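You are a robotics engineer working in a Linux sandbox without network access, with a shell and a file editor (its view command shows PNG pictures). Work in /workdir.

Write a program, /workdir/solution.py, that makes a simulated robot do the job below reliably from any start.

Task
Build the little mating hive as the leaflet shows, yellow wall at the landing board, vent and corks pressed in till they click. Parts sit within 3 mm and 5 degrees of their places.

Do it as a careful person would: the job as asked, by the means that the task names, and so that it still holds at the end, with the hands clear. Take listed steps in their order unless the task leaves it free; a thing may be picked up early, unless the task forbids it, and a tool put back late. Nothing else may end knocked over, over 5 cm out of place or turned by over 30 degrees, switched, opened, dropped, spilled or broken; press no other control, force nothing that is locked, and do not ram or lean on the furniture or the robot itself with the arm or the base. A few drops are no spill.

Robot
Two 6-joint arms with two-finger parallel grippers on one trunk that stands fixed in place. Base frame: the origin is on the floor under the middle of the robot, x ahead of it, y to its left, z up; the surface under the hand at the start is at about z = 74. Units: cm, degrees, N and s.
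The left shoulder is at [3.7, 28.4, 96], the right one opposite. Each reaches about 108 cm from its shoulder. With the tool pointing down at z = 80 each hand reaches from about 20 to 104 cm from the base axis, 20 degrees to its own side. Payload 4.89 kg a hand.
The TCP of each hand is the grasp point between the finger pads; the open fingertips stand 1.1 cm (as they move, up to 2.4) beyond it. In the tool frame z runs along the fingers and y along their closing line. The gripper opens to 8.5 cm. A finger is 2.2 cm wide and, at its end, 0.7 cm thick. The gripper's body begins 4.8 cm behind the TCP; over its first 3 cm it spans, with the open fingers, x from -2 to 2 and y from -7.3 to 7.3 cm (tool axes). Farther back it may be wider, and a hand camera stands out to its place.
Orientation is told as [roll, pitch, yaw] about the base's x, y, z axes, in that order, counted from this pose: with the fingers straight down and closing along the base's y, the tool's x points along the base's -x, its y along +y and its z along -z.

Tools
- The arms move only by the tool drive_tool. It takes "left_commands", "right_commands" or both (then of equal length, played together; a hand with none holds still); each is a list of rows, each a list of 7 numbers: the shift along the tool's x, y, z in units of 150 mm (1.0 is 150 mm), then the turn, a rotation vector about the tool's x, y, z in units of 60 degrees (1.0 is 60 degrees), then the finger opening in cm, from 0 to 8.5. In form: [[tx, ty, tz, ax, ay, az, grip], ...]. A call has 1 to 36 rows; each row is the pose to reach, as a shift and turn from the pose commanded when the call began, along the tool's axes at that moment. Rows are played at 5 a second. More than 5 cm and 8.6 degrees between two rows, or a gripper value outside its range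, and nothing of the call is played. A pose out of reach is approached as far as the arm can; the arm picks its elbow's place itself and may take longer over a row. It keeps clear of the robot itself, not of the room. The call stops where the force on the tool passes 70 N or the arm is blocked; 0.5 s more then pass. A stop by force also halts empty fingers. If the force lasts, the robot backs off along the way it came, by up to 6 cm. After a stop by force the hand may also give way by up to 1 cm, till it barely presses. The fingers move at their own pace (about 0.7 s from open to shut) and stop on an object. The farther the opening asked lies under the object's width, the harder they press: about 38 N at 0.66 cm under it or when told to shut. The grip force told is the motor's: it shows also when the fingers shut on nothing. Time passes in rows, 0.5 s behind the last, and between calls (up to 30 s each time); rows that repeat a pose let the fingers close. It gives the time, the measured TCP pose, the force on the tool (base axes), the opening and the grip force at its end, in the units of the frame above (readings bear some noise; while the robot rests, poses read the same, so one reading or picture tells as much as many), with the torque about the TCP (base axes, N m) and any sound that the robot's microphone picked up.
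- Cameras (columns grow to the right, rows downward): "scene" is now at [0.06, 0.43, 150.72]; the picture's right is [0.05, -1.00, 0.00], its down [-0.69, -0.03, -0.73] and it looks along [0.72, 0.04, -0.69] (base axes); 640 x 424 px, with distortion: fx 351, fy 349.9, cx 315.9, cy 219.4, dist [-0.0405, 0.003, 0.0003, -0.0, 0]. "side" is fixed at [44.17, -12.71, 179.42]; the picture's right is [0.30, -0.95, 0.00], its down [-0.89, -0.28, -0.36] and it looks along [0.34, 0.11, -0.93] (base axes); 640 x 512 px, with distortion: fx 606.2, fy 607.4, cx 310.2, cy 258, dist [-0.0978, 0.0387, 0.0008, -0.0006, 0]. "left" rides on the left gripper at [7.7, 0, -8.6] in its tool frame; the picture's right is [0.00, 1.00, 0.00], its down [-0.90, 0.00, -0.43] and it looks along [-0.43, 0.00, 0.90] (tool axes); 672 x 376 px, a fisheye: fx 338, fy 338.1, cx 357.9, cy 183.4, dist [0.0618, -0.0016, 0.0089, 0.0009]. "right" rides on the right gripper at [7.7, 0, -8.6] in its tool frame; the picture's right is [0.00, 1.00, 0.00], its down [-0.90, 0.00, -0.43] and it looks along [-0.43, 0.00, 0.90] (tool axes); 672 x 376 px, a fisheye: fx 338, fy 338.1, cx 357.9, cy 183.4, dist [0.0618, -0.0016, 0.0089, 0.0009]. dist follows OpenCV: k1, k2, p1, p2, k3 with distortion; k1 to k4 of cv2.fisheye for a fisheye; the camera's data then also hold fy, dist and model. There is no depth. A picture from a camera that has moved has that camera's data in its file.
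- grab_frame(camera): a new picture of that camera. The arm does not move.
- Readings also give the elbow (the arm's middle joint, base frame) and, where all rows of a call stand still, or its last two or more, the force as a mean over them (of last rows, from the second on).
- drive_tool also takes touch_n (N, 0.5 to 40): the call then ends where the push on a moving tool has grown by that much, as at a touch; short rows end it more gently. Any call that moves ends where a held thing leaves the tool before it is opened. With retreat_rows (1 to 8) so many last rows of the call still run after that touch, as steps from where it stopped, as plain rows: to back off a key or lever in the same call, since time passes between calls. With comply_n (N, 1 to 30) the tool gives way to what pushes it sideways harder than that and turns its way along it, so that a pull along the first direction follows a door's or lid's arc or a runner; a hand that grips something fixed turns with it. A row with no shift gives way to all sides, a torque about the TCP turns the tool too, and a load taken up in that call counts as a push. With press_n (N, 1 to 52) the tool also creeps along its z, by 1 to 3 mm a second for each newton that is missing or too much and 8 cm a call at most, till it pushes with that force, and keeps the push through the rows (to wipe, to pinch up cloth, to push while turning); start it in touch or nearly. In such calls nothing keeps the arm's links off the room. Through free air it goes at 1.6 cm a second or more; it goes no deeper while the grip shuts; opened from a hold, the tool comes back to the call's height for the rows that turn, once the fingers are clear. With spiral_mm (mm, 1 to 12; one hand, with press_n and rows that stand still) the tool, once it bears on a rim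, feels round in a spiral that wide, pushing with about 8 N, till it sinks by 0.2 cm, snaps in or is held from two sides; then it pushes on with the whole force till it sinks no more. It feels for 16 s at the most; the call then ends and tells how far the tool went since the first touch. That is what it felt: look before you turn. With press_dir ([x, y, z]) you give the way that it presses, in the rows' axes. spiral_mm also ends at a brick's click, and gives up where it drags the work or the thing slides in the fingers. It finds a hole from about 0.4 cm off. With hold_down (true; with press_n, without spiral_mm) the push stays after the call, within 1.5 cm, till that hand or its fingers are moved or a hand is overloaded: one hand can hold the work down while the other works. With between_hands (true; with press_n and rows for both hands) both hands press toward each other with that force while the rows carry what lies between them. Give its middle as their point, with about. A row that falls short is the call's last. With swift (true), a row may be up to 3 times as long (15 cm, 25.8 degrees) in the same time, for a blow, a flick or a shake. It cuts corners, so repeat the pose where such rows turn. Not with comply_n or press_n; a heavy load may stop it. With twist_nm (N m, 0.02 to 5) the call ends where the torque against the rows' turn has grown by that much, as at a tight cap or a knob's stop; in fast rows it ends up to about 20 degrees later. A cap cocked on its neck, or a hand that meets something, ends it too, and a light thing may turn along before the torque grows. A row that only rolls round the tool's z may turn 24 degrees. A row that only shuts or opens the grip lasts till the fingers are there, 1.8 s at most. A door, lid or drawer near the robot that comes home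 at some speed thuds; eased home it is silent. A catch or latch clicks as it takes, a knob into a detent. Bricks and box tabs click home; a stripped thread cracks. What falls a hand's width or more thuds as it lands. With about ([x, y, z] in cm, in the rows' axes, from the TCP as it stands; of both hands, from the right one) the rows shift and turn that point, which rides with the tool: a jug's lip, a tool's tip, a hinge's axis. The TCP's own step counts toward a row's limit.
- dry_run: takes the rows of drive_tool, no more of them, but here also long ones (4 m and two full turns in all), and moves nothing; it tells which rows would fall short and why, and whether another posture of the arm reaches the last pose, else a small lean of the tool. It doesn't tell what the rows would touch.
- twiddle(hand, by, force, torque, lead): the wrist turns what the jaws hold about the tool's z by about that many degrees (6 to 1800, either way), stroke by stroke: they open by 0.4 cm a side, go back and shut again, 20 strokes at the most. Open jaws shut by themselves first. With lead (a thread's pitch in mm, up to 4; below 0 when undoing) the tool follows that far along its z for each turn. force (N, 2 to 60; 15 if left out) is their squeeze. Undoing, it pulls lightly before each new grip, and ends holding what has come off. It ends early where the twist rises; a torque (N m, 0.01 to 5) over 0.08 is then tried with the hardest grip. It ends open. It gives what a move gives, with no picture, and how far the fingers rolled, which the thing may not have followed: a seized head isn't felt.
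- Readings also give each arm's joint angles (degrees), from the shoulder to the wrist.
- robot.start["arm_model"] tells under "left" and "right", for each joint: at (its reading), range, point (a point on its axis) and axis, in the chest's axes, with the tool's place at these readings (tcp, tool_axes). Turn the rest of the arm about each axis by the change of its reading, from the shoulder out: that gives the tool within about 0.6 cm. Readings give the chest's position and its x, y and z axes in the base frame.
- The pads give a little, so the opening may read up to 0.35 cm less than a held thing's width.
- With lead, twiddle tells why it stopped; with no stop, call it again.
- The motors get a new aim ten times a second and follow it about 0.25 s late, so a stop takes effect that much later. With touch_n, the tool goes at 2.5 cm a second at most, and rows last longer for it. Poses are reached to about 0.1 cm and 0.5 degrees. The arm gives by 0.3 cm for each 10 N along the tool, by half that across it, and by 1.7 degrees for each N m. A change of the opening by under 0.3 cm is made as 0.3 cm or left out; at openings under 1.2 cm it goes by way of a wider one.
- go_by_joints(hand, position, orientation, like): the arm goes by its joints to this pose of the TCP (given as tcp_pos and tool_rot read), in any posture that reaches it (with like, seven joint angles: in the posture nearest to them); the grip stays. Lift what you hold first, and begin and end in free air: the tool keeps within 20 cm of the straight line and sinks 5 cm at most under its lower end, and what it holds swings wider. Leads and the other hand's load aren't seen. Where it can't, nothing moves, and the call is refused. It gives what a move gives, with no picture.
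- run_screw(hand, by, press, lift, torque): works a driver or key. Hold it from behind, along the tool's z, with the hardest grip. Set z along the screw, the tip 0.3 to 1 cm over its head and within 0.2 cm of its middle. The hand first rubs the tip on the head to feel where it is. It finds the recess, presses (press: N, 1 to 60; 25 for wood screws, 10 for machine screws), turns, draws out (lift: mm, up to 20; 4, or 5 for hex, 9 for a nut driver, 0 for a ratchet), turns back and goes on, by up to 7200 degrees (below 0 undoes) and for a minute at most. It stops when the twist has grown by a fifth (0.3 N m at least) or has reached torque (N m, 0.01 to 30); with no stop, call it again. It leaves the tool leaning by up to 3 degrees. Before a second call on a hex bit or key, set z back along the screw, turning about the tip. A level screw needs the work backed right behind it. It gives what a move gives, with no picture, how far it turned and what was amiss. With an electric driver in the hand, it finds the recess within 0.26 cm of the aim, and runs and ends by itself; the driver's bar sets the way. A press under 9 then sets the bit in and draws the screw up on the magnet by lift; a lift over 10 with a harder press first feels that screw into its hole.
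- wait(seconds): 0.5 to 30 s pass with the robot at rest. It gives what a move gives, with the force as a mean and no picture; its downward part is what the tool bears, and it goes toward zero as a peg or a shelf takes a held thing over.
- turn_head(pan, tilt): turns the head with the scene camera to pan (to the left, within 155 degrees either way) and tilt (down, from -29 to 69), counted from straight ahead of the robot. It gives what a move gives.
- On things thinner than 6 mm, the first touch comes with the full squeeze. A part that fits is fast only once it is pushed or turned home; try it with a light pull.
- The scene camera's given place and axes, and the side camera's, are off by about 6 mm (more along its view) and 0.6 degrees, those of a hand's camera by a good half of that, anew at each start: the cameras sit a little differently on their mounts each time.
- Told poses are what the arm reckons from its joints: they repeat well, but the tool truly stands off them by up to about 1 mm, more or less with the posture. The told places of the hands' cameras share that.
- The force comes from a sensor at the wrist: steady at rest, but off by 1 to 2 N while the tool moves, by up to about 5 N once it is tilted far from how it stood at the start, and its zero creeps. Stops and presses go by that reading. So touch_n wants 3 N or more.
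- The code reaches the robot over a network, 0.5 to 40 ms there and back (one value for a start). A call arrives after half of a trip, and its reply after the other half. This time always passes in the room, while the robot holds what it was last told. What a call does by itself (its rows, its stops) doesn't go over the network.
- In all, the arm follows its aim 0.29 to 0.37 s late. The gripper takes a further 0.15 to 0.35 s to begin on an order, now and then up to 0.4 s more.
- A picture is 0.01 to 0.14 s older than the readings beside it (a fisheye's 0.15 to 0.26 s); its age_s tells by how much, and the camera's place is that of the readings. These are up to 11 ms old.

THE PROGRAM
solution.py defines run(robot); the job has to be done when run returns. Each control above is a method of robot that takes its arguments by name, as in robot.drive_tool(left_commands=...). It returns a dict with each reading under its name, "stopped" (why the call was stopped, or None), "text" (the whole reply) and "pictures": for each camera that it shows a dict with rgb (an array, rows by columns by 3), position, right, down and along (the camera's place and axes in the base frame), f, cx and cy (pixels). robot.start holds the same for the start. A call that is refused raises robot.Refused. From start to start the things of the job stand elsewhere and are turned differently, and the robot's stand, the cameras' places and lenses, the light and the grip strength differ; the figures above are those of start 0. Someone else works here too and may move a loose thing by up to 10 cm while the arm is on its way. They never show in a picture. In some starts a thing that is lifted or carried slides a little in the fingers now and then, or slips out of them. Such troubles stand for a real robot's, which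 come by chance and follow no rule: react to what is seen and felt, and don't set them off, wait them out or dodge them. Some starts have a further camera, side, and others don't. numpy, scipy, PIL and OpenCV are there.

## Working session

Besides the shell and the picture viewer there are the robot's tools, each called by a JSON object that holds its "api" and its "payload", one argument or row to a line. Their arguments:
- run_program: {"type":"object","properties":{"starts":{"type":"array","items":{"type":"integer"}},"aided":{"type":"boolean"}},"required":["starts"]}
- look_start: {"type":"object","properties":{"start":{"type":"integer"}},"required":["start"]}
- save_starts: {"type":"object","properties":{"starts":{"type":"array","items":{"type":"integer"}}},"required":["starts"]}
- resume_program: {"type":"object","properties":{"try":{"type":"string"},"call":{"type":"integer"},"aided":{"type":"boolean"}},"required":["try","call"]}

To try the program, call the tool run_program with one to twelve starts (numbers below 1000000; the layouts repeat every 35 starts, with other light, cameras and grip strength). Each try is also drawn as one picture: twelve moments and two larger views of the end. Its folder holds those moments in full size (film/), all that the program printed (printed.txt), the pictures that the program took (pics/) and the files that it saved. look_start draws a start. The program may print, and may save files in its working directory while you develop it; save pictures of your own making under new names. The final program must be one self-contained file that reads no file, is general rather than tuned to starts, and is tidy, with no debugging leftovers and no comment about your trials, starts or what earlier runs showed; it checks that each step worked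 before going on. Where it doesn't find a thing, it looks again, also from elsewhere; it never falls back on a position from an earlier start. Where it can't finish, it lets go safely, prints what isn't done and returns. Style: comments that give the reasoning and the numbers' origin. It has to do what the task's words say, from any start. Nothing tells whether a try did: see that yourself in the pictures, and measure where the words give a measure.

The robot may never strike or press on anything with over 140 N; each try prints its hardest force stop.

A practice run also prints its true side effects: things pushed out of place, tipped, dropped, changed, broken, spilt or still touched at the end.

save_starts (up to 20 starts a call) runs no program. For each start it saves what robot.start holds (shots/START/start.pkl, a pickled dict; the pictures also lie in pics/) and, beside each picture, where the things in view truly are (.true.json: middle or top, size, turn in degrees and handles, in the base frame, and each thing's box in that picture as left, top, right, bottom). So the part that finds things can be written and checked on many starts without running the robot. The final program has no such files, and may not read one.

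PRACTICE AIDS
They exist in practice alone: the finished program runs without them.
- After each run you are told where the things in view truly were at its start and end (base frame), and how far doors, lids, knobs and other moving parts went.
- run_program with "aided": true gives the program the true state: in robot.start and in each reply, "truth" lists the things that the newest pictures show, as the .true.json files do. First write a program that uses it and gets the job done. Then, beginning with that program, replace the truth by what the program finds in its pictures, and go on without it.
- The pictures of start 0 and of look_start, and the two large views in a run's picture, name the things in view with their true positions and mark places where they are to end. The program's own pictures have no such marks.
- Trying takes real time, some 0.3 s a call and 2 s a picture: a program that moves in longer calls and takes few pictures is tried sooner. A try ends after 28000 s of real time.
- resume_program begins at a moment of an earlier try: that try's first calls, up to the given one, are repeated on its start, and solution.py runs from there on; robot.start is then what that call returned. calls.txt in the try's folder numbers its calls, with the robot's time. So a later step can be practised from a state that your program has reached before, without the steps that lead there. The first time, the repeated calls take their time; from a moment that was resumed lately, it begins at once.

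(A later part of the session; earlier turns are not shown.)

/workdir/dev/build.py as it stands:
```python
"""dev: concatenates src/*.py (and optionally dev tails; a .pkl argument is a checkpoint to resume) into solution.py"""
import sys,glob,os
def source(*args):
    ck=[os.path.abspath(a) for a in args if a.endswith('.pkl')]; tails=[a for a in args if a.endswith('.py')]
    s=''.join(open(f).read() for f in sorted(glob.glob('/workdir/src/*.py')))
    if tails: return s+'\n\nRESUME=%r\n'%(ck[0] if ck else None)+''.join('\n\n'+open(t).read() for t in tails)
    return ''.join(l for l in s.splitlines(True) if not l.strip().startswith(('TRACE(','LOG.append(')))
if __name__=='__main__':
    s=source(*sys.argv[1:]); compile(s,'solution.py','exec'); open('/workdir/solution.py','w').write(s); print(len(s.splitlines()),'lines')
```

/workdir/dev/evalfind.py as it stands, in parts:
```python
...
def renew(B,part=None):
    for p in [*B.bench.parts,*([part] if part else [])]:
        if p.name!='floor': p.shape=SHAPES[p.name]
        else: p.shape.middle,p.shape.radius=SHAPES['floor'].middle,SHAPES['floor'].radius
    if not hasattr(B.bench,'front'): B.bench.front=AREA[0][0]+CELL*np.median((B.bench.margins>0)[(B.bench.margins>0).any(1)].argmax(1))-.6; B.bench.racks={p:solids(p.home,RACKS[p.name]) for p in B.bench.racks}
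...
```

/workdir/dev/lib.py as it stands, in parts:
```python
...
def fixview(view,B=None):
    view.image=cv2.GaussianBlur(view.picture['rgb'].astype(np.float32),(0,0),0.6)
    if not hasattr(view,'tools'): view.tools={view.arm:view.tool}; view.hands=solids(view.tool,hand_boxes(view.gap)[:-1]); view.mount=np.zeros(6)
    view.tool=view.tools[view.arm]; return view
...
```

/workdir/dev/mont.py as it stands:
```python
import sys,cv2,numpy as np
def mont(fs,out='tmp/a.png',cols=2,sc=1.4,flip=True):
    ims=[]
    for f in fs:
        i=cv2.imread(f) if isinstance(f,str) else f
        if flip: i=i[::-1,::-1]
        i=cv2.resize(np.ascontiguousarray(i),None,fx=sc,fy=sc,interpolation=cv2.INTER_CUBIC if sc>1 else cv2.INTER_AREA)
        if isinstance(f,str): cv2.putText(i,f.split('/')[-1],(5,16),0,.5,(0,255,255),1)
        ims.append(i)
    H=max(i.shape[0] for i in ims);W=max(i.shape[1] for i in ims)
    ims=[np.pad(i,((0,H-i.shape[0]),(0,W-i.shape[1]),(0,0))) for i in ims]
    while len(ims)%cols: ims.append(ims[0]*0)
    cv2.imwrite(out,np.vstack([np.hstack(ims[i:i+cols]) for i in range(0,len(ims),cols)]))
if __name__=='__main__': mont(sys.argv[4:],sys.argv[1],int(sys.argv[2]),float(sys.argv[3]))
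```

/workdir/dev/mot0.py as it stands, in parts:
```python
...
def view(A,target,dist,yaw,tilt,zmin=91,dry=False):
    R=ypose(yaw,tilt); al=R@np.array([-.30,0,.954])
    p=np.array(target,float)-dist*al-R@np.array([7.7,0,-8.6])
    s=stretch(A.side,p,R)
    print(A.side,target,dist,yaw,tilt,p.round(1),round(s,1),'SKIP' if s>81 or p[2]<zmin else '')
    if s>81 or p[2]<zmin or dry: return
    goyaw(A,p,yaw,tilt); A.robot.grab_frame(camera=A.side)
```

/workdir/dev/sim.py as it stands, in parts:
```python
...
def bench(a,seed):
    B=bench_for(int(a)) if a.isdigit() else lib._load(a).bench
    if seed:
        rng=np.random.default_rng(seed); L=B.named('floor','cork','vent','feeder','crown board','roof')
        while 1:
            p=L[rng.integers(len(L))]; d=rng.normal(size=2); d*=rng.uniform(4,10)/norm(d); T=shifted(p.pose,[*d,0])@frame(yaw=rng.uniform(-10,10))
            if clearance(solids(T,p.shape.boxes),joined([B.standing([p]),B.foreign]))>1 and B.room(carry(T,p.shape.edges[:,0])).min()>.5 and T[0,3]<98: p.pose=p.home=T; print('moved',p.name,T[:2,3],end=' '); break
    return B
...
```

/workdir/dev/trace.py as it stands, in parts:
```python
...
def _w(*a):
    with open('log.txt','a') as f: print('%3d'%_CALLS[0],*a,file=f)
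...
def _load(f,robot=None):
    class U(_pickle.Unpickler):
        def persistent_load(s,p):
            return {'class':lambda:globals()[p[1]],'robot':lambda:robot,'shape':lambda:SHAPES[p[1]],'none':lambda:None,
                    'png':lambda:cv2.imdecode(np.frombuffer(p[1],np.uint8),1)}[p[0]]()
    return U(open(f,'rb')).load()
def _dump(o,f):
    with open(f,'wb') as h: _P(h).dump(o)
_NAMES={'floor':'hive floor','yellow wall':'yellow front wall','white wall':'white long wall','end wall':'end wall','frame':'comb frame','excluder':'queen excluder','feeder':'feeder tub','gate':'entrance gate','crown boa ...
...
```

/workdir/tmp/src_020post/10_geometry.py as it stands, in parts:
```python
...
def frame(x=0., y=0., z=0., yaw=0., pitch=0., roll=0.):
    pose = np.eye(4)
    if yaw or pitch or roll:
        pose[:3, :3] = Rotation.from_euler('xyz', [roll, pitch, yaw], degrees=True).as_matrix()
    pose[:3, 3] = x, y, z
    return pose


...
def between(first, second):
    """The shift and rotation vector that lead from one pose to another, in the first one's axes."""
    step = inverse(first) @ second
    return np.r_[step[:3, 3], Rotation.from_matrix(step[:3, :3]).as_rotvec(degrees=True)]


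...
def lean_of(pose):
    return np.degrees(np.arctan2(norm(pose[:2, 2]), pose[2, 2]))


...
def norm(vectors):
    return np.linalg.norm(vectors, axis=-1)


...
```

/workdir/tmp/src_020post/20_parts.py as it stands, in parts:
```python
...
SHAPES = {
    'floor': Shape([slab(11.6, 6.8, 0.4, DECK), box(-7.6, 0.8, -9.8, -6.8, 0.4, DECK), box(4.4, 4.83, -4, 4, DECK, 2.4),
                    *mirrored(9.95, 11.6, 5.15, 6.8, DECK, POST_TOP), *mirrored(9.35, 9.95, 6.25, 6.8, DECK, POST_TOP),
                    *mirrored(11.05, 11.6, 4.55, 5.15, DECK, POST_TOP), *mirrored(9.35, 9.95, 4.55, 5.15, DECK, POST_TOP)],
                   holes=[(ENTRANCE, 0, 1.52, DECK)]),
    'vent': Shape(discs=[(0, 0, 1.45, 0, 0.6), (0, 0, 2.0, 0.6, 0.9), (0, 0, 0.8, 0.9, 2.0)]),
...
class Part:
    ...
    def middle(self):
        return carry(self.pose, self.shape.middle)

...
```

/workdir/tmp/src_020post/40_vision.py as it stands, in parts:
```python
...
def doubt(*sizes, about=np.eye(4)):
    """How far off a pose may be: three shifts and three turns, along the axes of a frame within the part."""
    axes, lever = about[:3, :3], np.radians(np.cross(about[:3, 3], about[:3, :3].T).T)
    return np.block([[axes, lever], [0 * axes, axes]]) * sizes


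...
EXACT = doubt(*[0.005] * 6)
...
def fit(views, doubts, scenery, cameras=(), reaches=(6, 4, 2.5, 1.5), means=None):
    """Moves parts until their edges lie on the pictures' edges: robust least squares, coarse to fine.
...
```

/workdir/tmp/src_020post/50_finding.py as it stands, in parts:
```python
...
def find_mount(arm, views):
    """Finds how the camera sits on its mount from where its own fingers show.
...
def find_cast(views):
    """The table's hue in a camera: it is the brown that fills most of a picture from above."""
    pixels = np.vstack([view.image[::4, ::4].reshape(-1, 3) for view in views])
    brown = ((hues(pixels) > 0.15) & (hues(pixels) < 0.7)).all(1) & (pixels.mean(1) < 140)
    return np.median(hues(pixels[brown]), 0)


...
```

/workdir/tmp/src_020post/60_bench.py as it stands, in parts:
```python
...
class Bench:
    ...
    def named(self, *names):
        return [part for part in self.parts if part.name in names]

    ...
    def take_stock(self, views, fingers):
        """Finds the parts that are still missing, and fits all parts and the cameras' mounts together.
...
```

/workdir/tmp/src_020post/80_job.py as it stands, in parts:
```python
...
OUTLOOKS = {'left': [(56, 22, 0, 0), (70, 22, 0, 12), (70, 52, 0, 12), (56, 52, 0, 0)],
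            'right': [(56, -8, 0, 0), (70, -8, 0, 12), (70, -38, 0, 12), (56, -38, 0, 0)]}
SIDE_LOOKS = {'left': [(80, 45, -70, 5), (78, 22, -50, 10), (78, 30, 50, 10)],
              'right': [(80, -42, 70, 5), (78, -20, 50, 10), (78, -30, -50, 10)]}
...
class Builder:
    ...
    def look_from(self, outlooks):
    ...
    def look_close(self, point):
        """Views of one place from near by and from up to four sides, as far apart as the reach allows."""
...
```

```bash
cd /workdir && ls runs/020_*/close*.pkl | wc -l && for d in runs/020_*; do echo $d $(ls $d/close*.pkl 2>/dev/null | xargs -n1 basename | sed 's/close//;s/.pkl//' | tr '\n' ' '); done; cat > tmp/cl0.py <<'EOF'
from lib import *
import lib,glob
for f in sorted(glob.glob('runs/020_*/close*.pkl')):
    B,close,part,guess,views,th=lib._load(f)
    th=th['things'] if isinstance(th,dict) else th
    ts=[t for t in th if t['name']==lib._NAMES[part.name]]
    t=min(ts,key=lambda t:norm(np.array(t['centre'])-guess.middle()),default=None)
    print(f[9:],part.name,len(close),len(views),guess.middle(),'%.2f %d'%(guess.support,guess.hits),'%.0f'%lean_of(guess.pose),t and (t['centre'],t['tilt'],'e%.1f'%norm(np.array(t['centre'])-guess.middle())))
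EOF
./py tmp/cl0.py
```

```text
56
runs/020_start107 301
runs/020_start108 317 346 451
runs/020_start109 061 090 101 104 113 124 127 130 134 144 166 172 178 184 190 200 211 223 226 228 316 751
runs/020_start110 220 276 361 627 655 665 675 685 695 705 715 725 735 745 755 765 775 785
runs/020_start111 235 264 275
runs/020_start112
runs/020_start114
runs/020_start116 045 053 081 117 145 178 238 285 430
start107/close301.pkl excluder 4 4 [ 72.71 -11.82  76.58] 0.76 485 85 ([72.7, -11.7, 76.6], 85, 'e0.1')
start108/close317.pkl excluder 4 4 [ 60.83 -18.46  74.3 ] 0.49 257 90 ([60.8, -18.4, 74.3], 90, 'e0.1')
start108/close346.pkl excluder 4 12 [ 60.85 -18.47  74.3 ] 0.52 531 90 ([60.8, -18.4, 74.3], 90, 'e0.1')
start108/close451.pkl frame 4 4 [92.12 -5.91 76.29] 0.70 656 70 ([92.2, -5.9, 76.2], 69, 'e0.1')
start109/close061.pkl vent 4 4 [ 64.44 -12.15  75.  ] 0.63 199 180 ([64.5, -12.0, 75.0], 180, 'e0.2')
start109/close090.pkl vent 4 12 [ 64.5  -12.11  75.  ] 0.67 401 180 ([64.5, -12.0, 75.0], 180, 'e0.1')
start109/close101.pkl vent 4 12 [ 64.49 -12.12  75.  ] 0.68 403 180 ([64.5, -12.0, 75.0], 180, 'e0.1')
start109/close104.pkl vent 1 12 [ 99.45 -47.27  76.02] 0.42 273 58 ([64.5, -12.0, 75.0], 180, 'e49.7')
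start109/close113.pkl vent 4 12 [ 81.12 -69.76  90.28] 0.35 95 48 ([64.5, -12.0, 75.0], 180, 'e62.0')
start109/close124.pkl vent 4 12 [65.52  9.46 83.9 ] 0.38 214 110 ([64.5, -12.0, 75.0], 180, 'e23.3')
start109/close127.pkl vent 1 12 [ 99.77 -46.83  76.05] 0.38 274 45 ([64.5, -12.0, 75.0], 180, 'e49.6')
start109/close130.pkl vent 1 12 [99.47 23.6  75.27] 0.42 301 50 ([64.5, -12.0, 75.0], 180, 'e49.9')
start109/close134.pkl vent 2 12 [101.12  43.11  74.97] 0.43 229 139 ([64.5, -12.0, 75.0], 180, 'e66.2')
start109/close144.pkl vent 3 1 [96.56 45.41 79.46] 0.49 52 129 ([64.5, -12.0, 75.0], 180, 'e65.9')
start109/close166.pkl vent 2 9 [100.92  43.15  75.29] 0.46 274 54 ([64.5, -12.0, 75.0], 180, 'e66.1')
start109/close172.pkl vent 3 9 [102.46  42.32  79.4 ] 0.37 233 97 ([64.5, -12.0, 75.0], 180, 'e66.4')
start109/close178.pkl vent 3 9 [98.71 23.96 77.5 ] 0.36 218 61 ([64.5, -12.0, 75.0], 180, 'e49.7')
start109/close184.pkl vent 3 9 [98.4  34.21 77.3 ] 0.33 174 46 ([64.5, -12.0, 75.0], 180, 'e57.4')
start109/close190.pkl vent 3 9 [97.93 49.97 76.82] 0.34 113 32 ([64.5, -12.0, 75.0], 180, 'e70.4')
start109/close200.pkl vent 4 9 [71.56 56.81 76.8 ] 0.39 67 72 ([64.5, -12.0, 75.0], 180, 'e69.2')
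start109/close211.pkl vent 4 9 [71.55 56.8  76.82] 0.39 75 73 ([64.5, -12.0, 75.0], 180, 'e69.2')
start109/close223.pkl vent 4 9 [ 64.52 -12.08  75.  ] 0.73 209 180 ([64.5, -12.0, 75.0], 180, 'e0.1')
start109/close226.pkl vent 1 9 [ 99.51 -47.74  75.93] 0.45 218 58 ([64.5, -12.0, 75.0], 180, 'e50.0')
start109/close228.pkl vent 1 9 [107.36 -44.15  86.28] 0.51 130 130 ([64.5, -12.0, 75.0], 180, 'e54.8')
start109/close316.pkl end wall 4 12 [90.52 -7.04 79.18] 0.81 837 172 ([90.5, -6.9, 79.3], 8, 'e0.2')
start109/close751.pkl cork 4 4 [66.19  9.35 75.  ] 0.75 240 0 ([66.2, 9.4, 75.0], 0, 'e0.0')
start110/close220.pkl yellow wall 4 4 [ 81.82 -15.24  79.49] 0.46 454 180 ([82.0, -15.3, 79.3], 0, 'e0.3')
start110/close276.pkl gate 4 4 [70.4   6.2  75.95] 0.74 492 90 ([70.4, 6.2, 76.0], 94, 'e0.0')
start110/close361.pkl excluder 4 4 [ 73.65 -21.41  78.82] 0.66 380 4 ([73.7, -21.5, 78.7], 4, 'e0.2')
start110/close627.pkl cork 4 4 [66.11  6.35 86.83] 0.51 182 23 ([66.1, 6.3, 86.9], 22, 'e0.1')
start110/close655.pkl cork 4 12 [66.12  6.35 86.88] 0.49 240 24 ([66.1, 6.3, 86.9], 22, 'e0.1')
start110/close665.pkl cork 4 12 [58.9   4.61 75.5 ] 0.40 215 90 ([66.1, 6.3, 86.9], 22, 'e13.6')
start110/close675.pkl cork 4 12 [66.12  6.35 86.88] 0.49 240 24 ([66.1, 6.3, 86.9], 22, 'e0.1')
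start110/close685.pkl cork 4 12 [58.71  4.61 78.78] 0.39 213 93 ([66.1, 6.3, 86.9], 22, 'e11.1')
start110/close695.pkl cork 4 12 [66.15  6.19 86.3 ] 0.35 105 0 ([66.1, 6.3, 86.9], 22, 'e0.6')
start110/close705.pkl cork 4 12 [66.12  6.35 86.88] 0.49 240 24 ([66.1, 6.3, 86.9], 22, 'e0.1')
start110/close715.pkl cork 4 12 [66.12  6.35 86.88] 0.49 240 24 ([66.1, 6.3, 86.9], 22, 'e0.1')
start110/close725.pkl cork 4 12 [66.12  6.35 86.88] 0.49 240 24 ([66.1, 6.3, 86.9], 22, 'e0.1')
start110/close735.pkl cork 4 12 [66.12  6.35 86.88] 0.49 240 24 ([66.1, 6.3, 86.9], 22, 'e0.1')
start110/close745.pkl cork 4 12 [66.12  6.35 86.88] 0.49 240 24 ([66.1, 6.3, 86.9], 22, 'e0.1')
start110/close755.pkl cork 4 12 [66.12  6.35 86.88] 0.49 240 24 ([66.1, 6.3, 86.9], 22, 'e0.1')
start110/close765.pkl cork 4 12 [66.12  6.35 86.88] 0.49 240 24 ([66.1, 6.3, 86.9], 22, 'e0.1')
start110/close775.pkl cork 4 12 [66.12  6.35 86.88] 0.49 240 24 ([66.1, 6.3, 86.9], 22, 'e0.1')
start110/close785.pkl cork 4 12 [66.12  6.35 86.88] 0.49 240 24 ([66.1, 6.3, 86.9], 22, 'e0.1')
start111/close235.pkl gate 4 4 [ 65.82 -28.57  80.78] 0.31 105 141 ([61.8, 13.3, 76.8], 180, 'e42.2')
start111/close264.pkl gate 4 12 [61.81 13.24 76.8 ] 0.48 564 180 ([61.8, 13.3, 76.8], 180, 'e0.1')
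start111/close275.pkl gate 4 12 [67.89 -9.72 78.59] 0.65 232 90 ([61.8, 13.3, 76.8], 180, 'e23.9')
start116/close045.pkl cork 4 4 [ 66.15 -24.67  82.15] 0.44 103 90 ([65.5, 22.1, 75.0], 0, 'e47.3')
start116/close053.pkl cork 4 4 [ 87.6  -19.99  86.52] 0.33 81 121 ([65.5, 22.1, 75.0], 0, 'e48.9')
start116/close081.pkl cork 4 12 [ 66.51 -43.16  75.  ] 0.57 365 180 ([65.5, 22.1, 75.0], 0, 'e65.3')
start116/close117.pkl cork 4 4 [85.32 23.98 76.63] 0.34 105 6 ([65.5, 22.1, 75.0], 0, 'e20.0')
start116/close145.pkl cork 4 12 [69.2   4.45 75.42] 0.52 400 92 ([65.5, 22.1, 75.0], 0, 'e18.0')
start116/close178.pkl cork 4 4 [68.21  5.2  75.  ] 0.55 176 0 ([65.5, 22.1, 75.0], 0, 'e17.1')
start116/close238.pkl vent 4 4 [68.94 37.13 75.  ] 0.67 280 0 ([68.8, 37.1, 75.0], 0, 'e0.1')
start116/close285.pkl end wall 4 4 [ 73.52 -22.52  79.79] 0.74 382 135 ([73.5, -22.5, 79.8], 46, 'e0.0')
start116/close430.pkl yellow wall 4 4 [ 83.65 -15.47  80.54] 0.71 644 8 ([83.6, -15.4, 80.5], 8, 'e0.1')basename: missing operand
Try 'basename --help' for more information.
basename: missing operand
Try 'basename --help' for more information.
```

```bash
cd /workdir && cat > tmp/cl1.py <<'EOF'
from lib import *
import lib,glob
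from evalfind import renew
for f in ['109/close061','110/close627','111/close264','108/close317','110/close220','116/close238','109/close751']:
    B,close,part,guess,views,th=lib._load('runs/020_start%s.pkl'%f)
    close=[fixview(v) for v in close]; views=[fixview(v) for v in views]; renew(B,part); guess.shape=SHAPES[guess.name]
    print(f,part.name,[v.arm.side[0] for v in close],[v.arm.side[0] for v in views],'mount',close[0].arm.mount,'far %.2f'%guess.support)
    p0=guess.pose; D=doubt(.3,.3,.3,5,5,5,about=frame(*guess.shape.middle))
    fit(close,{guess:D},B.bench.scenery); print('  plain %.2f'%guess.support,between(p0,guess.pose)); guess.pose=p0
    fit(close,{guess:D},B.bench.scenery,close); print('  per view %.2f'%guess.support,between(p0,guess.pose)); guess.pose=p0
    for v in close: print('     ',v.mount); v.mount=np.zeros(6)
    m0=[a.mount.copy() for a in B.arms.values()]
    fit(close,{guess:D},B.bench.scenery,[close[0].arm]); print('  arm %.2f'%guess.support,between(p0,guess.pose),close[0].arm.mount); guess.pose=p0
    for a,m in zip(B.arms.values(),m0): a.mount=m
    # known parts
    near=[p for p in B.bench.parts if not p.arm and norm(p.middle()-guess.middle())<30]
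    ps=[p.pose for p in near]
    fit(close,{p:EXACT for p in near},B.bench.scenery); print('  known plain',['%s %.2f/%d'%(p.name[:4],p.support,p.hits) for p in near if p.hits>10])
    fit(close,{p:EXACT for p in near},B.bench.scenery,close); print('  known per view',['%s %.2f/%d'%(p.name[:4],p.support,p.hits) for p in near if p.hits>10])
    for v in close: print('     ',v.mount)
    fit(close,{guess:D},B.bench.scenery); print('  then %.2f'%guess.support,between(p0,guess.pose)); guess.pose=p0
EOF
./py tmp/cl1.py
```

```text
109/close061 vent ['r', 'r', 'r', 'r'] ['r', 'r', 'r', 'r'] mount [-0.13  0.    0.02 -0.07 -0.18  0.21] far 0.63
  plain 0.32 [ 0.03  0.26 -0.02 -0.55  0.75 -0.14]
  per view 0.68 [-0.02  0.19  0.13  0.39  0.35 -0.09]
      [ 0.1  -0.02 -0.1   0.    0.04  0.01]
      [ 0.16 -0.08 -0.21  0.03  0.05 -0.  ]
      [ 0.16 -0.05 -0.08  0.    0.03 -0.  ]
      [ 0.16 -0.08 -0.03  0.01  0.04  0.01]
  arm 0.66 [0.01 0.23 0.07 0.31 0.02 0.08] [-0.03 -0.04 -0.14 -0.11 -0.02 -0.01]
  known plain ['floo 0.50/1432', 'feed 0.47/261', 'yell 0.57/299', 'excl 0.37/77', 'fram 0.40/111', 'fram 0.47/166', 'fram 0.47/134', 'fram 0.42/46', 'whit 0.58/258', 'end  0.46/181', 'end  0.47/99', 'gate 0.39/135']
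  known per view ['floo 0.80/2313', 'feed 0.63/349', 'yell 0.75/396', 'excl 0.70/146', 'fram 0.74/206', 'fram 0.70/246', 'fram 0.71/203', 'fram 0.74/82', 'whit 0.78/345', 'end  0.73/284', 'end  0.66/138', 'gate 0.61/215']
      [-0.06  0.04 -0.02  0.09  0.11  0.01]
      [ 0.02 -0.13 -0.17  0.04  0.17  0.08]
      [0.13 0.09 0.08 0.02 0.13 0.03]
      [ 0.22 -0.03 -0.09  0.07  0.12  0.11]
  then 0.65 [-0.06  0.08  0.06  0.2   0.11  0.01]
110/close627 cork ['l', 'l', 'l', 'l'] ['l', 'l', 'l', 'l'] mount [ 0.31  0.04 -0.42 -0.06  0.14  0.13] far 0.51
  plain 0.37 [-0.    0.03  0.08  3.3  -1.76  0.6 ]
  per view 0.57 [ 0.15 -0.03 -0.27  1.43 -2.15 -3.93]
      [-0.01 -0.12 -0.05  0.04 -0.01 -0.01]
      [-0.16 -0.05 -0.15  0.01 -0.04 -0.01]
      [ 0.   -0.21 -0.3   0.08 -0.   -0.01]
      [-0.07  0.01 -0.28  0.01 -0.03 -0.01]
  arm 0.54 [ 0.19 -0.18 -0.28  1.42 -1.98 -3.66] [ 0.25 -0.09 -0.63  0.08  0.06 -0.02]
  known plain ['floo 0.42/1295', 'cork 0.47/131']
  known per view ['floo 0.63/1939', 'cork 0.49/138']
      [-0.18  0.11  0.08  0.02  0.16 -0.06]
      [-0.14  0.04  0.05  0.17 -0.16 -0.19]
      [-0.2  -0.02  0.18  0.34  0.38  0.6 ]
      [-0.19 -0.01  0.14 -0.16  0.06 -0.06]
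  then 0.43 [ 0.28  0.06  0.04  1.62 -5.68 -4.39]
111/close264 gate ['l', 'l', 'l', 'l'] ['r', 'r', 'r', 'r', 'l', 'l', 'l', 'l', 'r', 'r', 'r', 'r'] mount [ 0.11 -0.08  0.04  0.13 -0.04 -0.14] far 0.48
  plain 0.35 [ 0.02 -0.1   0.17  0.4  -0.65 -1.29]
  per view 0.49 [-0.05 -0.1   0.2   0.14  0.08  0.22]
      [ 0.06  0.02 -0.02  0.03 -0.01  0.03]
      [ 0.1  -0.01 -0.1   0.01  0.01 -0.08]
      [ 0.06  0.04 -0.02 -0.02  0.04 -0.02]
      [ 0.05  0.01 -0.08  0.02  0.    0.07]
  arm 0.48 [-0.09 -0.11  0.07  0.16 -0.05  0.27] [ 0.18  0.01 -0.1   0.06 -0.01 -0.05]
  known plain ['cork 0.31/94', 'cork 0.35/91']
  known per view ['cork 0.52/160', 'cork 0.49/129']
      [-0.03  0.02 -0.2  -0.06 -0.11  0.03]
      [ 0.19  0.05 -0.3  -0.01  0.08 -0.04]
      [-0.08  0.28 -0.01 -0.06 -0.02 -0.  ]
      [ 0.1   0.02 -0.24  0.01 -0.   -0.08]
  then 0.46 [ 0.07  0.04 -0.01  0.25 -0.1  -0.1 ]
108/close317 excluder ['r', 'r', 'r', 'r'] ['r', 'r', 'r', 'r'] mount [ 0.05  0.24  0.82  0.05  0.2  -0.13] far 0.49
  plain 0.37 [ 0.08 -0.    0.05  0.44 -0.06  0.6 ]
  per view 0.59 [-0.02  0.03  0.06 -0.21  0.05 -0.27]
      [ 0.09 -0.07 -0.05 -0.08 -0.1  -0.03]
      [ 0.12 -0.1  -0.11 -0.07 -0.06 -0.1 ]
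      [ 0.21 -0.09 -0.22 -0.1  -0.07 -0.16]
      [ 0.17 -0.08 -0.04 -0.03 -0.03 -0.1 ]
  arm 0.59 [ 0.01 -0.21  0.09 -0.06  0.23  0.04] [ 0.22  0.31  0.61 -0.12  0.   -0.05]
  known plain ['fram 0.49/85', 'fram 0.54/47']
  known per view ['fram 0.64/113', 'fram 0.54/47']
      [ 0.04  0.08  0.12  0.03 -0.11  0.07]
      [0. 0. 0. 0. 0. 0.]
      [ 0.58  0.04  0.57 -0.21  0.18  0.17]
      [0. 0. 0. 0. 0. 0.]
  then 0.38 [0.09 0.05 0.02 0.26 0.11 0.03]
110/close220 yellow wall ['r', 'r', 'r', 'r'] ['r', 'r', 'r', 'r'] mount [ 0.05  0.33  0.01 -0.62  0.19  0.08] far 0.46
  plain 0.33 [ 0.12  0.02  0.15  0.68 -0.1   0.11]
  per view 0.39 [ 0.08  0.01  0.24  0.25 -0.    0.2 ]
      [ 0.03 -0.11 -0.13 -0.04 -0.03  0.03]
      [-0.06 -0.01 -0.06  0.11  0.01 -0.05]
      [ 0.05  0.05 -0.1   0.3  -0.02  0.03]
      [ 0.    0.04 -0.08  0.2  -0.03 -0.08]
  arm 0.39 [ 0.05  0.01  0.31 -0.07 -0.18  0.21] [ 0.13  0.43  0.01 -0.04  0.02 -0.01]
  known plain ['floo 0.49/513', 'excl 0.26/63', 'fram 0.40/177', 'fram 0.40/89', 'fram 0.36/134', 'fram 0.40/116', 'gate 0.36/112']
  known per view ['floo 0.68/710', 'excl 0.72/173', 'fram 0.68/300', 'fram 0.73/162', 'fram 0.67/249', 'fram 0.74/215', 'gate 0.53/164']
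      [ 0.02  0.13 -0.01  0.17 -0.06  0.01]
      [ 0.08  0.   -0.14  0.16 -0.32 -0.03]
      [-0.06  0.27 -0.11  0.58  0.25 -0.4 ]
      [-0.06 -0.04 -0.08 -0.05 -0.08 -0.08]
  then 0.34 [ 0.15  0.04  0.13  0.06 -0.57  0.26]
116/close238 vent ['l', 'l', 'l', 'l'] ['l', 'l', 'l', 'l'] mount [ 0.36  0.06 -1.08 -0.03 -0.   -0.31] far 0.67
  plain 0.54 [-0.02 -0.02 -0.16 -1.89  1.07 -0.9 ]
  per view 0.57 [ 0.    0.01 -0.34 -1.18  1.34 -0.65]
      [ 0.03 -0.01 -0.27  0.05  0.01 -0.  ]
      [-0.04 -0.04 -0.2   0.08 -0.    0.01]
      [ 0.06 -0.05 -0.14  0.09  0.02  0.01]
      [ 0.01 -0.07 -0.04  0.07  0.   -0.  ]
  arm 0.55 [ 0.    0.   -0.49 -1.34  0.26 -0.75] [ 0.3  -0.09 -0.77  0.23  0.1   0.03]
  known plain ['roof 0.49/489', 'floo 0.40/571', 'crow 0.40/394', 'cork 0.40/113']
  known per view ['roof 0.71/715', 'floo 0.72/1021', 'crow 0.61/596', 'cork 0.44/124']
      [ 0.08 -0.11  0.14 -0.2  -0.1  -0.12]
      [ 0.07  0.11 -0.02  0.11  0.16  0.08]
      [-0.19 -0.04  0.24 -0.32  0.26  0.02]
      [ 0.07  0.01  0.24 -0.38  0.   -0.07]
  then 0.51 [-0.11 -0.01  0.04 -1.46  0.26 -0.49]
109/close751 cork ['l', 'l', 'l', 'l'] ['l', 'l', 'l', 'l'] mount [ 0.1  -0.12  0.69  0.08  0.04  0.14] far 0.75
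  plain 0.54 [ 0.01 -0.02  0.01 -1.48 -1.75 -1.69]
  per view 0.82 [ 0.08  0.02 -0.27 -0.36 -0.16  1.54]
      [-0.01 -0.1  -0.14  0.01 -0.    0.01]
      [-0.15 -0.08 -0.13  0.03 -0.03  0.  ]
      [ 0.   -0.15 -0.28  0.05 -0.01 -0.01]
      [-0.08 -0.04 -0.2   0.02 -0.02 -0.  ]
  arm 0.81 [ 0.   -0.05  0.11 -0.3  -0.46  1.37] [ 0.04 -0.01  0.14 -0.01  0.02  0.01]Traceback (most recent call last):
  File "/workdir/tmp/cl1.py", line 18, in <module>
    fit(close,{p:EXACT for p in near},B.bench.scenery); print('  known plain',['%s %.2f/%d'%(p.name[:4],p.support,p.hits) for p in near if p.hits>10])
    ~~~^^^^^^^^^^^^^^^^^^^^^^^^^^^^^^^^^^^^^^^^^^^^^^^
  File "/workdir/src/40_vision.py", line 120, in fit
    prior = inverse(spreads @ spreads.T)
  File "/workdir/src/10_geometry.py", line 34, in inverse
    return np.linalg.inv(pose)
           ~~~~~~~~~~~~~^^^^^^
    ainv = _umath_linalg.inv(a, signature=signature)
    raise LinAlgError("Singular matrix")
numpy.linalg.LinAlgError: Singular matrix
```

```bash
cd /workdir && cat > dev/x_cal.py <<'EOF'
# dev only: survey, side looks and close looks, all dumped
def _build(s):
    views = s.look_from(OUTLOOKS); fingers=[]
    for arm in s.arms.values():
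        own = [view for view in views if view.arm is arm]
        arm.cast = find_cast(own); fingers.append(find_mount(arm, own))
    s.bench.take_stock(views, fingers)
    side = s.look_from(SIDE_LOOKS); close=[]
    for p in s.bench.named('vent','gate','excluder')+s.bench.named('cork')[:1]:
        close.append((p,s.look_close(p.middle())))
    _dump((s,views,side,close,fingers,_TRUTH[0]),'cal.pkl'); _w(len(side),[len(c) for p,c in close])
Builder.build=_build
EOF
./py dev/build.py dev/trace.py dev/x_cal.py
```

```text
2348 lines
```

{"api": "run_program", "payload": {
  "starts": [108,109,110,111,116],
  "aided": true
}}

```text
start 108: the program ran to its end; ended at 201 s after 75 calls; force stops 0; side effects: none; picture: runs/021_start108/film.png
truly, at the start (base frame, cm): hive floor middle [86.3, 3.9, 80.9], turned -96.0 degrees; yellow front wall middle [84.2, -15.3, 79.3], turned -180.0 degrees; white long wall middle [84.2, -11.1, 79.3], turned -180.0 degrees; end wall middle [77.8, -19.9, 79.3], turned -90.0 degrees; end wall middle [90.6, -19.9, 79.3], turned -90.0 degrees; comb frame middle [87.0, -26.8, 80.0], turned -90.0 degrees; comb frame middle [87.0, -30.4, 80.0], turned -90.0 degrees; comb frame middle [87.0, -34.0, 80.0], turned -90.0 degrees; comb frame middle [87.0, -37.6, 80.0], turned -90.0 degrees; queen excluder middle [75.8, -32.2, 79.4], turned 0.0 degrees; feeder tub middle [85.5, -48.7, 78.7], turned 144.0 degrees; entrance gate middle [65.2, -9.0, 77.2], turned -90.0 degrees; crown board middle [85.8, 26.8, 75.1], turned -2.0 degrees; hive roof middle [83.2, 46.4, 76.9], turned -175.0 degrees; vent insert middle [65.5, 18.5, 75.0], turned -12.0 degrees; cork stopper middle [62.5, 34.8, 75.0], turned -60.0 degrees
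truly, at the end (base frame, cm): hive floor middle [86.3, 3.9, 80.9], turned -96.0 degrees; yellow front wall middle [84.2, -15.3, 79.3], turned -180.0 degrees; white long wall middle [84.2, -11.1, 79.3], turned -180.0 degrees; end wall middle [77.8, -19.9, 79.3], turned -90.0 degrees; end wall middle [90.6, -19.9, 79.3], turned -90.0 degrees; comb frame middle [87.0, -26.8, 80.0], turned -90.0 degrees; comb frame middle [87.0, -30.4, 80.0], turned -90.0 degrees; comb frame middle [87.0, -34.0, 80.0], turned -90.0 degrees; comb frame middle [87.0, -37.6, 80.0], turned -90.0 degrees; queen excluder middle [75.8, -32.2, 79.4], turned 0.0 degrees; feeder tub middle [85.5, -48.7, 78.7], turned 144.0 degrees; entrance gate middle [65.2, -9.0, 77.2], turned -90.0 degrees; crown board middle [85.8, 26.8, 75.1], turned -2.0 degrees; hive roof middle [83.2, 46.4, 76.9], turned -175.0 degrees; vent insert middle [65.5, 18.5, 75.0], turned -12.0 degrees; cork stopper middle [62.5, 34.8, 75.0], turned -60.0 degrees
Not built in: vent, end wall, end wall, white wall, yellow wall, gate, feeder, excluder, frame, frame, frame, frame, crown board, cork, cork, roof

start 109: the program ran to its end; ended at 126 s after 44 calls; force stops 0; side effects: none; picture: runs/021_start109/film.png
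truly, at the start (base frame, cm): hive floor middle [82.3, 16.1, 80.9], turned -92.0 degrees; yellow front wall middle [84.2, -5.3, 79.3], turned 180.0 degrees; white long wall middle [84.2, -1.1, 79.3], turned -180.0 degrees; end wall middle [77.8, -9.9, 79.3], turned -90.0 degrees; end wall middle [90.6, -9.9, 79.3], turned -90.0 degrees; comb frame middle [87.0, -16.8, 80.0], turned -90.0 degrees; comb frame middle [87.0, -20.4, 80.0], turned -90.0 degrees; comb frame middle [87.0, -24.0, 80.0], turned -90.0 degrees; comb frame middle [87.0, -27.6, 80.0], turned -90.0 degrees; queen excluder middle [75.8, -22.2, 79.4], turned 0.0 degrees; feeder tub middle [66.1, 11.8, 78.7], turned 24.0 degrees; entrance gate middle [65.2, 1.0, 77.2], turned -90.0 degrees; crown board middle [83.5, 36.8, 75.1], turned 1.0 degrees; hive roof middle [84.5, 53.4, 76.9], turned -5.0 degrees; vent insert middle [70.2, -2.3, 75.0], turned 105.0 degrees; cork stopper middle [66.6, 36.0, 75.0], turned 2.0 degrees
truly, at the end (base frame, cm): hive floor middle [82.3, 16.1, 80.9], turned -92.0 degrees; yellow front wall middle [84.2, -5.3, 79.3], turned 180.0 degrees; white long wall middle [84.2, -1.1, 79.3], turned -180.0 degrees; end wall middle [77.8, -9.9, 79.3], turned -90.0 degrees; end wall middle [90.6, -9.9, 79.3], turned -90.0 degrees; comb frame middle [87.0, -16.8, 80.0], turned -90.0 degrees; comb frame middle [87.0, -20.4, 80.0], turned -90.0 degrees; comb frame middle [87.0, -24.0, 80.0], turned -90.0 degrees; comb frame middle [87.0, -27.6, 80.0], turned -90.0 degrees; queen excluder middle [75.8, -22.2, 79.4], turned 0.0 degrees; feeder tub middle [66.1, 11.8, 78.7], turned 24.0 degrees; entrance gate middle [65.2, 1.0, 77.2], turned -90.0 degrees; crown board middle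 [83.5, 36.8, 75.1], turned 1.0 degrees; hive roof middle [84.5, 53.4, 76.9], turned -5.0 degrees; vent insert middle [70.2, -2.3, 75.0], turned 105.0 degrees; cork stopper middle [66.6, 36.0, 75.0], turned 2.0 degrees
no free way for the right arm
no free way for the right arm
Not built in: vent, end wall, end wall, white wall, yellow wall, gate, feeder, excluder, frame, frame, frame, frame, crown board, cork, cork, roof

start 110: the program ran to its end; ended at 200 s after 75 calls; force stops 0; side effects: none; picture: runs/021_start110/film.png
truly, at the start (base frame, cm): hive floor middle [83.9, 4.7, 80.9], turned -99.0 degrees; yellow front wall middle [84.2, -15.3, 79.3], turned 180.0 degrees; white long wall middle [84.2, -11.1, 79.3], turned -180.0 degrees; end wall middle [77.8, -19.9, 79.3], turned -90.0 degrees; end wall middle [90.6, -19.9, 79.3], turned -90.0 degrees; comb frame middle [87.0, -26.8, 80.0], turned -90.0 degrees; comb frame middle [87.0, -30.4, 80.0], turned -90.0 degrees; comb frame middle [87.0, -34.0, 80.0], turned -90.0 degrees; comb frame middle [87.0, -37.6, 80.0], turned -90.0 degrees; queen excluder middle [75.8, -32.2, 79.4], turned 0.0 degrees; feeder tub middle [87.8, -45.1, 78.7], turned -88.0 degrees; entrance gate middle [65.2, -9.0, 77.2], turned -90.0 degrees; crown board middle [84.2, 26.9, 75.1], turned 0.0 degrees; hive roof middle [80.5, 44.6, 76.9], turned -1.0 degrees; vent insert middle [63.3, 0.7, 75.0], turned -56.0 degrees; cork stopper middle [62.1, 19.3, 75.0], turned 63.0 degrees
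truly, at the end (base frame, cm): hive floor middle [83.9, 4.7, 80.9], turned -99.0 degrees; yellow front wall middle [84.2, -15.3, 79.3], turned 180.0 degrees; white long wall middle [84.2, -11.1, 79.3], turned -180.0 degrees; end wall middle [77.8, -19.9, 79.3], turned -90.0 degrees; end wall middle [90.6, -19.9, 79.3], turned -90.0 degrees; comb frame middle [87.0, -26.8, 80.0], turned -90.0 degrees; comb frame middle [87.0, -30.4, 80.0], turned -90.0 degrees; comb frame middle [87.0, -34.0, 80.0], turned -90.0 degrees; comb frame middle [87.0, -37.6, 80.0], turned -90.0 degrees; queen excluder middle [75.8, -32.2, 79.4], turned 0.0 degrees; feeder tub middle [87.8, -45.1, 78.7], turned -88.0 degrees; entrance gate middle [65.2, -9.0, 77.2], turned -90.0 degrees; crown board middle [84.2, 26.9, 75.1], turned 0.0 degrees; hive roof middle [80.5, 44.6, 76.9], turned -1.0 degrees; vent insert middle [63.3, 0.7, 75.0], turned -56.0 degrees; cork stopper middle [62.1, 19.3, 75.0], turned 63.0 degrees
Not built in: vent, end wall, end wall, white wall, yellow wall, gate, feeder, excluder, frame, frame, frame, frame, crown board, cork, cork, roof

start 111: the program ran to its end; ended at 220 s after 78 calls; force stops 0; side effects: none; picture: runs/021_start111/film.png
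truly, at the start (base frame, cm): hive floor middle [79.8, 19.1, 80.9], turned -92.0 degrees; yellow front wall middle [84.2, -0.3, 79.3], turned 180.0 degrees; white long wall middle [84.2, 3.9, 79.3], turned -180.0 degrees; end wall middle [77.8, -4.9, 79.3], turned -90.0 degrees; end wall middle [90.6, -4.9, 79.3], turned -90.0 degrees; comb frame middle [87.0, -11.8, 80.0], turned -90.0 degrees; comb frame middle [87.0, -15.4, 80.0], turned -90.0 degrees; comb frame middle [87.0, -19.0, 80.0], turned -90.0 degrees; comb frame middle [87.0, -22.6, 80.0], turned -90.0 degrees; queen excluder middle [75.8, -17.2, 79.4], turned 0.0 degrees; feeder tub middle [91.3, -32.6, 78.7], turned 123.0 degrees; entrance gate middle [65.2, 6.0, 77.2], turned -90.0 degrees; crown board middle [83.0, 40.7, 75.1], turned -5.0 degrees; hive roof middle [80.9, 59.3, 76.9], turned 6.0 degrees; vent insert middle [64.0, -10.8, 75.0], turned -137.0 degrees; cork stopper middle [61.9, 39.4, 75.0], turned -126.0 degrees
truly, at the end (base frame, cm): hive floor middle [79.8, 19.1, 80.9], turned -92.0 degrees; yellow front wall middle [84.2, -0.3, 79.3], turned 180.0 degrees; white long wall middle [84.2, 3.9, 79.3], turned -180.0 degrees; end wall middle [77.8, -4.9, 79.3], turned -90.0 degrees; end wall middle [90.6, -4.9, 79.3], turned -90.0 degrees; comb frame middle [87.0, -11.8, 80.0], turned -90.0 degrees; comb frame middle [87.0, -15.4, 80.0], turned -90.0 degrees; comb frame middle [87.0, -19.0, 80.0], turned -90.0 degrees; comb frame middle [87.0, -22.6, 80.0], turned -90.0 degrees; queen excluder middle [75.8, -17.2, 79.4], turned 0.0 degrees; feeder tub middle [91.3, -32.6, 78.7], turned 123.0 degrees; entrance gate middle [65.2, 6.0, 77.2], turned -90.0 degrees; crown board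 middle [83.0, 40.7, 75.1], turned -5.0 degrees; hive roof middle [80.9, 59.3, 76.9], turned 6.0 degrees; vent insert middle [64.0, -10.8, 75.0], turned -137.0 degrees; cork stopper middle [61.9, 39.4, 75.0], turned -126.0 degrees
Not built in: vent, end wall, end wall, white wall, yellow wall, gate, feeder, excluder, frame, frame, frame, frame, crown board, cork, cork, roof

start 116: the program ran to its end; ended at 204 s after 76 calls; force stops 0; side effects: none; picture: runs/021_start116/film.png
truly, at the start (base frame, cm): hive floor middle [87.2, 4.8, 80.9], turned -86.0 degrees; yellow front wall middle [84.2, -15.3, 79.3], turned 180.0 degrees; white long wall middle [84.2, -11.1, 79.3], turned -180.0 degrees; end wall middle [77.8, -19.9, 79.3], turned -90.0 degrees; end wall middle [90.6, -19.9, 79.3], turned -90.0 degrees; comb frame middle [87.0, -26.8, 80.0], turned -90.0 degrees; comb frame middle [87.0, -30.4, 80.0], turned -90.0 degrees; comb frame middle [87.0, -34.0, 80.0], turned -90.0 degrees; comb frame middle [87.0, -37.6, 80.0], turned -90.0 degrees; queen excluder middle [75.8, -32.2, 79.4], turned 0.0 degrees; feeder tub middle [65.1, -21.4, 78.7], turned -6.0 degrees; entrance gate middle [65.2, -9.0, 77.2], turned -90.0 degrees; crown board middle [85.6, 27.0, 75.1], turned -1.0 degrees; hive roof middle [83.3, 44.4, 76.9], turned 1.0 degrees; vent insert middle [66.0, 39.4, 75.0], turned -144.0 degrees; cork stopper middle [65.5, 22.1, 75.0], turned 101.0 degrees
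truly, at the end (base frame, cm): hive floor middle [87.2, 4.8, 80.9], turned -86.0 degrees; yellow front wall middle [84.2, -15.3, 79.3], turned 180.0 degrees; white long wall middle [84.2, -11.1, 79.3], turned -180.0 degrees; end wall middle [77.8, -19.9, 79.3], turned -90.0 degrees; end wall middle [90.6, -19.9, 79.3], turned -90.0 degrees; comb frame middle [87.0, -26.8, 80.0], turned -90.0 degrees; comb frame middle [87.0, -30.4, 80.0], turned -90.0 degrees; comb frame middle [87.0, -34.0, 80.0], turned -90.0 degrees; comb frame middle [87.0, -37.6, 80.0], turned -90.0 degrees; queen excluder middle [75.8, -32.2, 79.4], turned 0.0 degrees; feeder tub middle [65.1, -21.4, 78.7], turned -6.0 degrees; entrance gate middle [65.2, -9.0, 77.2], turned -90.0 degrees; crown board middle [85.6, 27.0, 75.1], turned -1.0 degrees; hive roof middle [83.3, 44.4, 76.9], turned 1.0 degrees; vent insert middle [66.0, 39.4, 75.0], turned -144.0 degrees; cork stopper middle [65.5, 22.1, 75.0], turned 101.0 degrees
Not built in: vent, end wall, end wall, white wall, yellow wall, gate, feeder, excluder, frame, frame, frame, frame, crown board, cork, cork, roof
```

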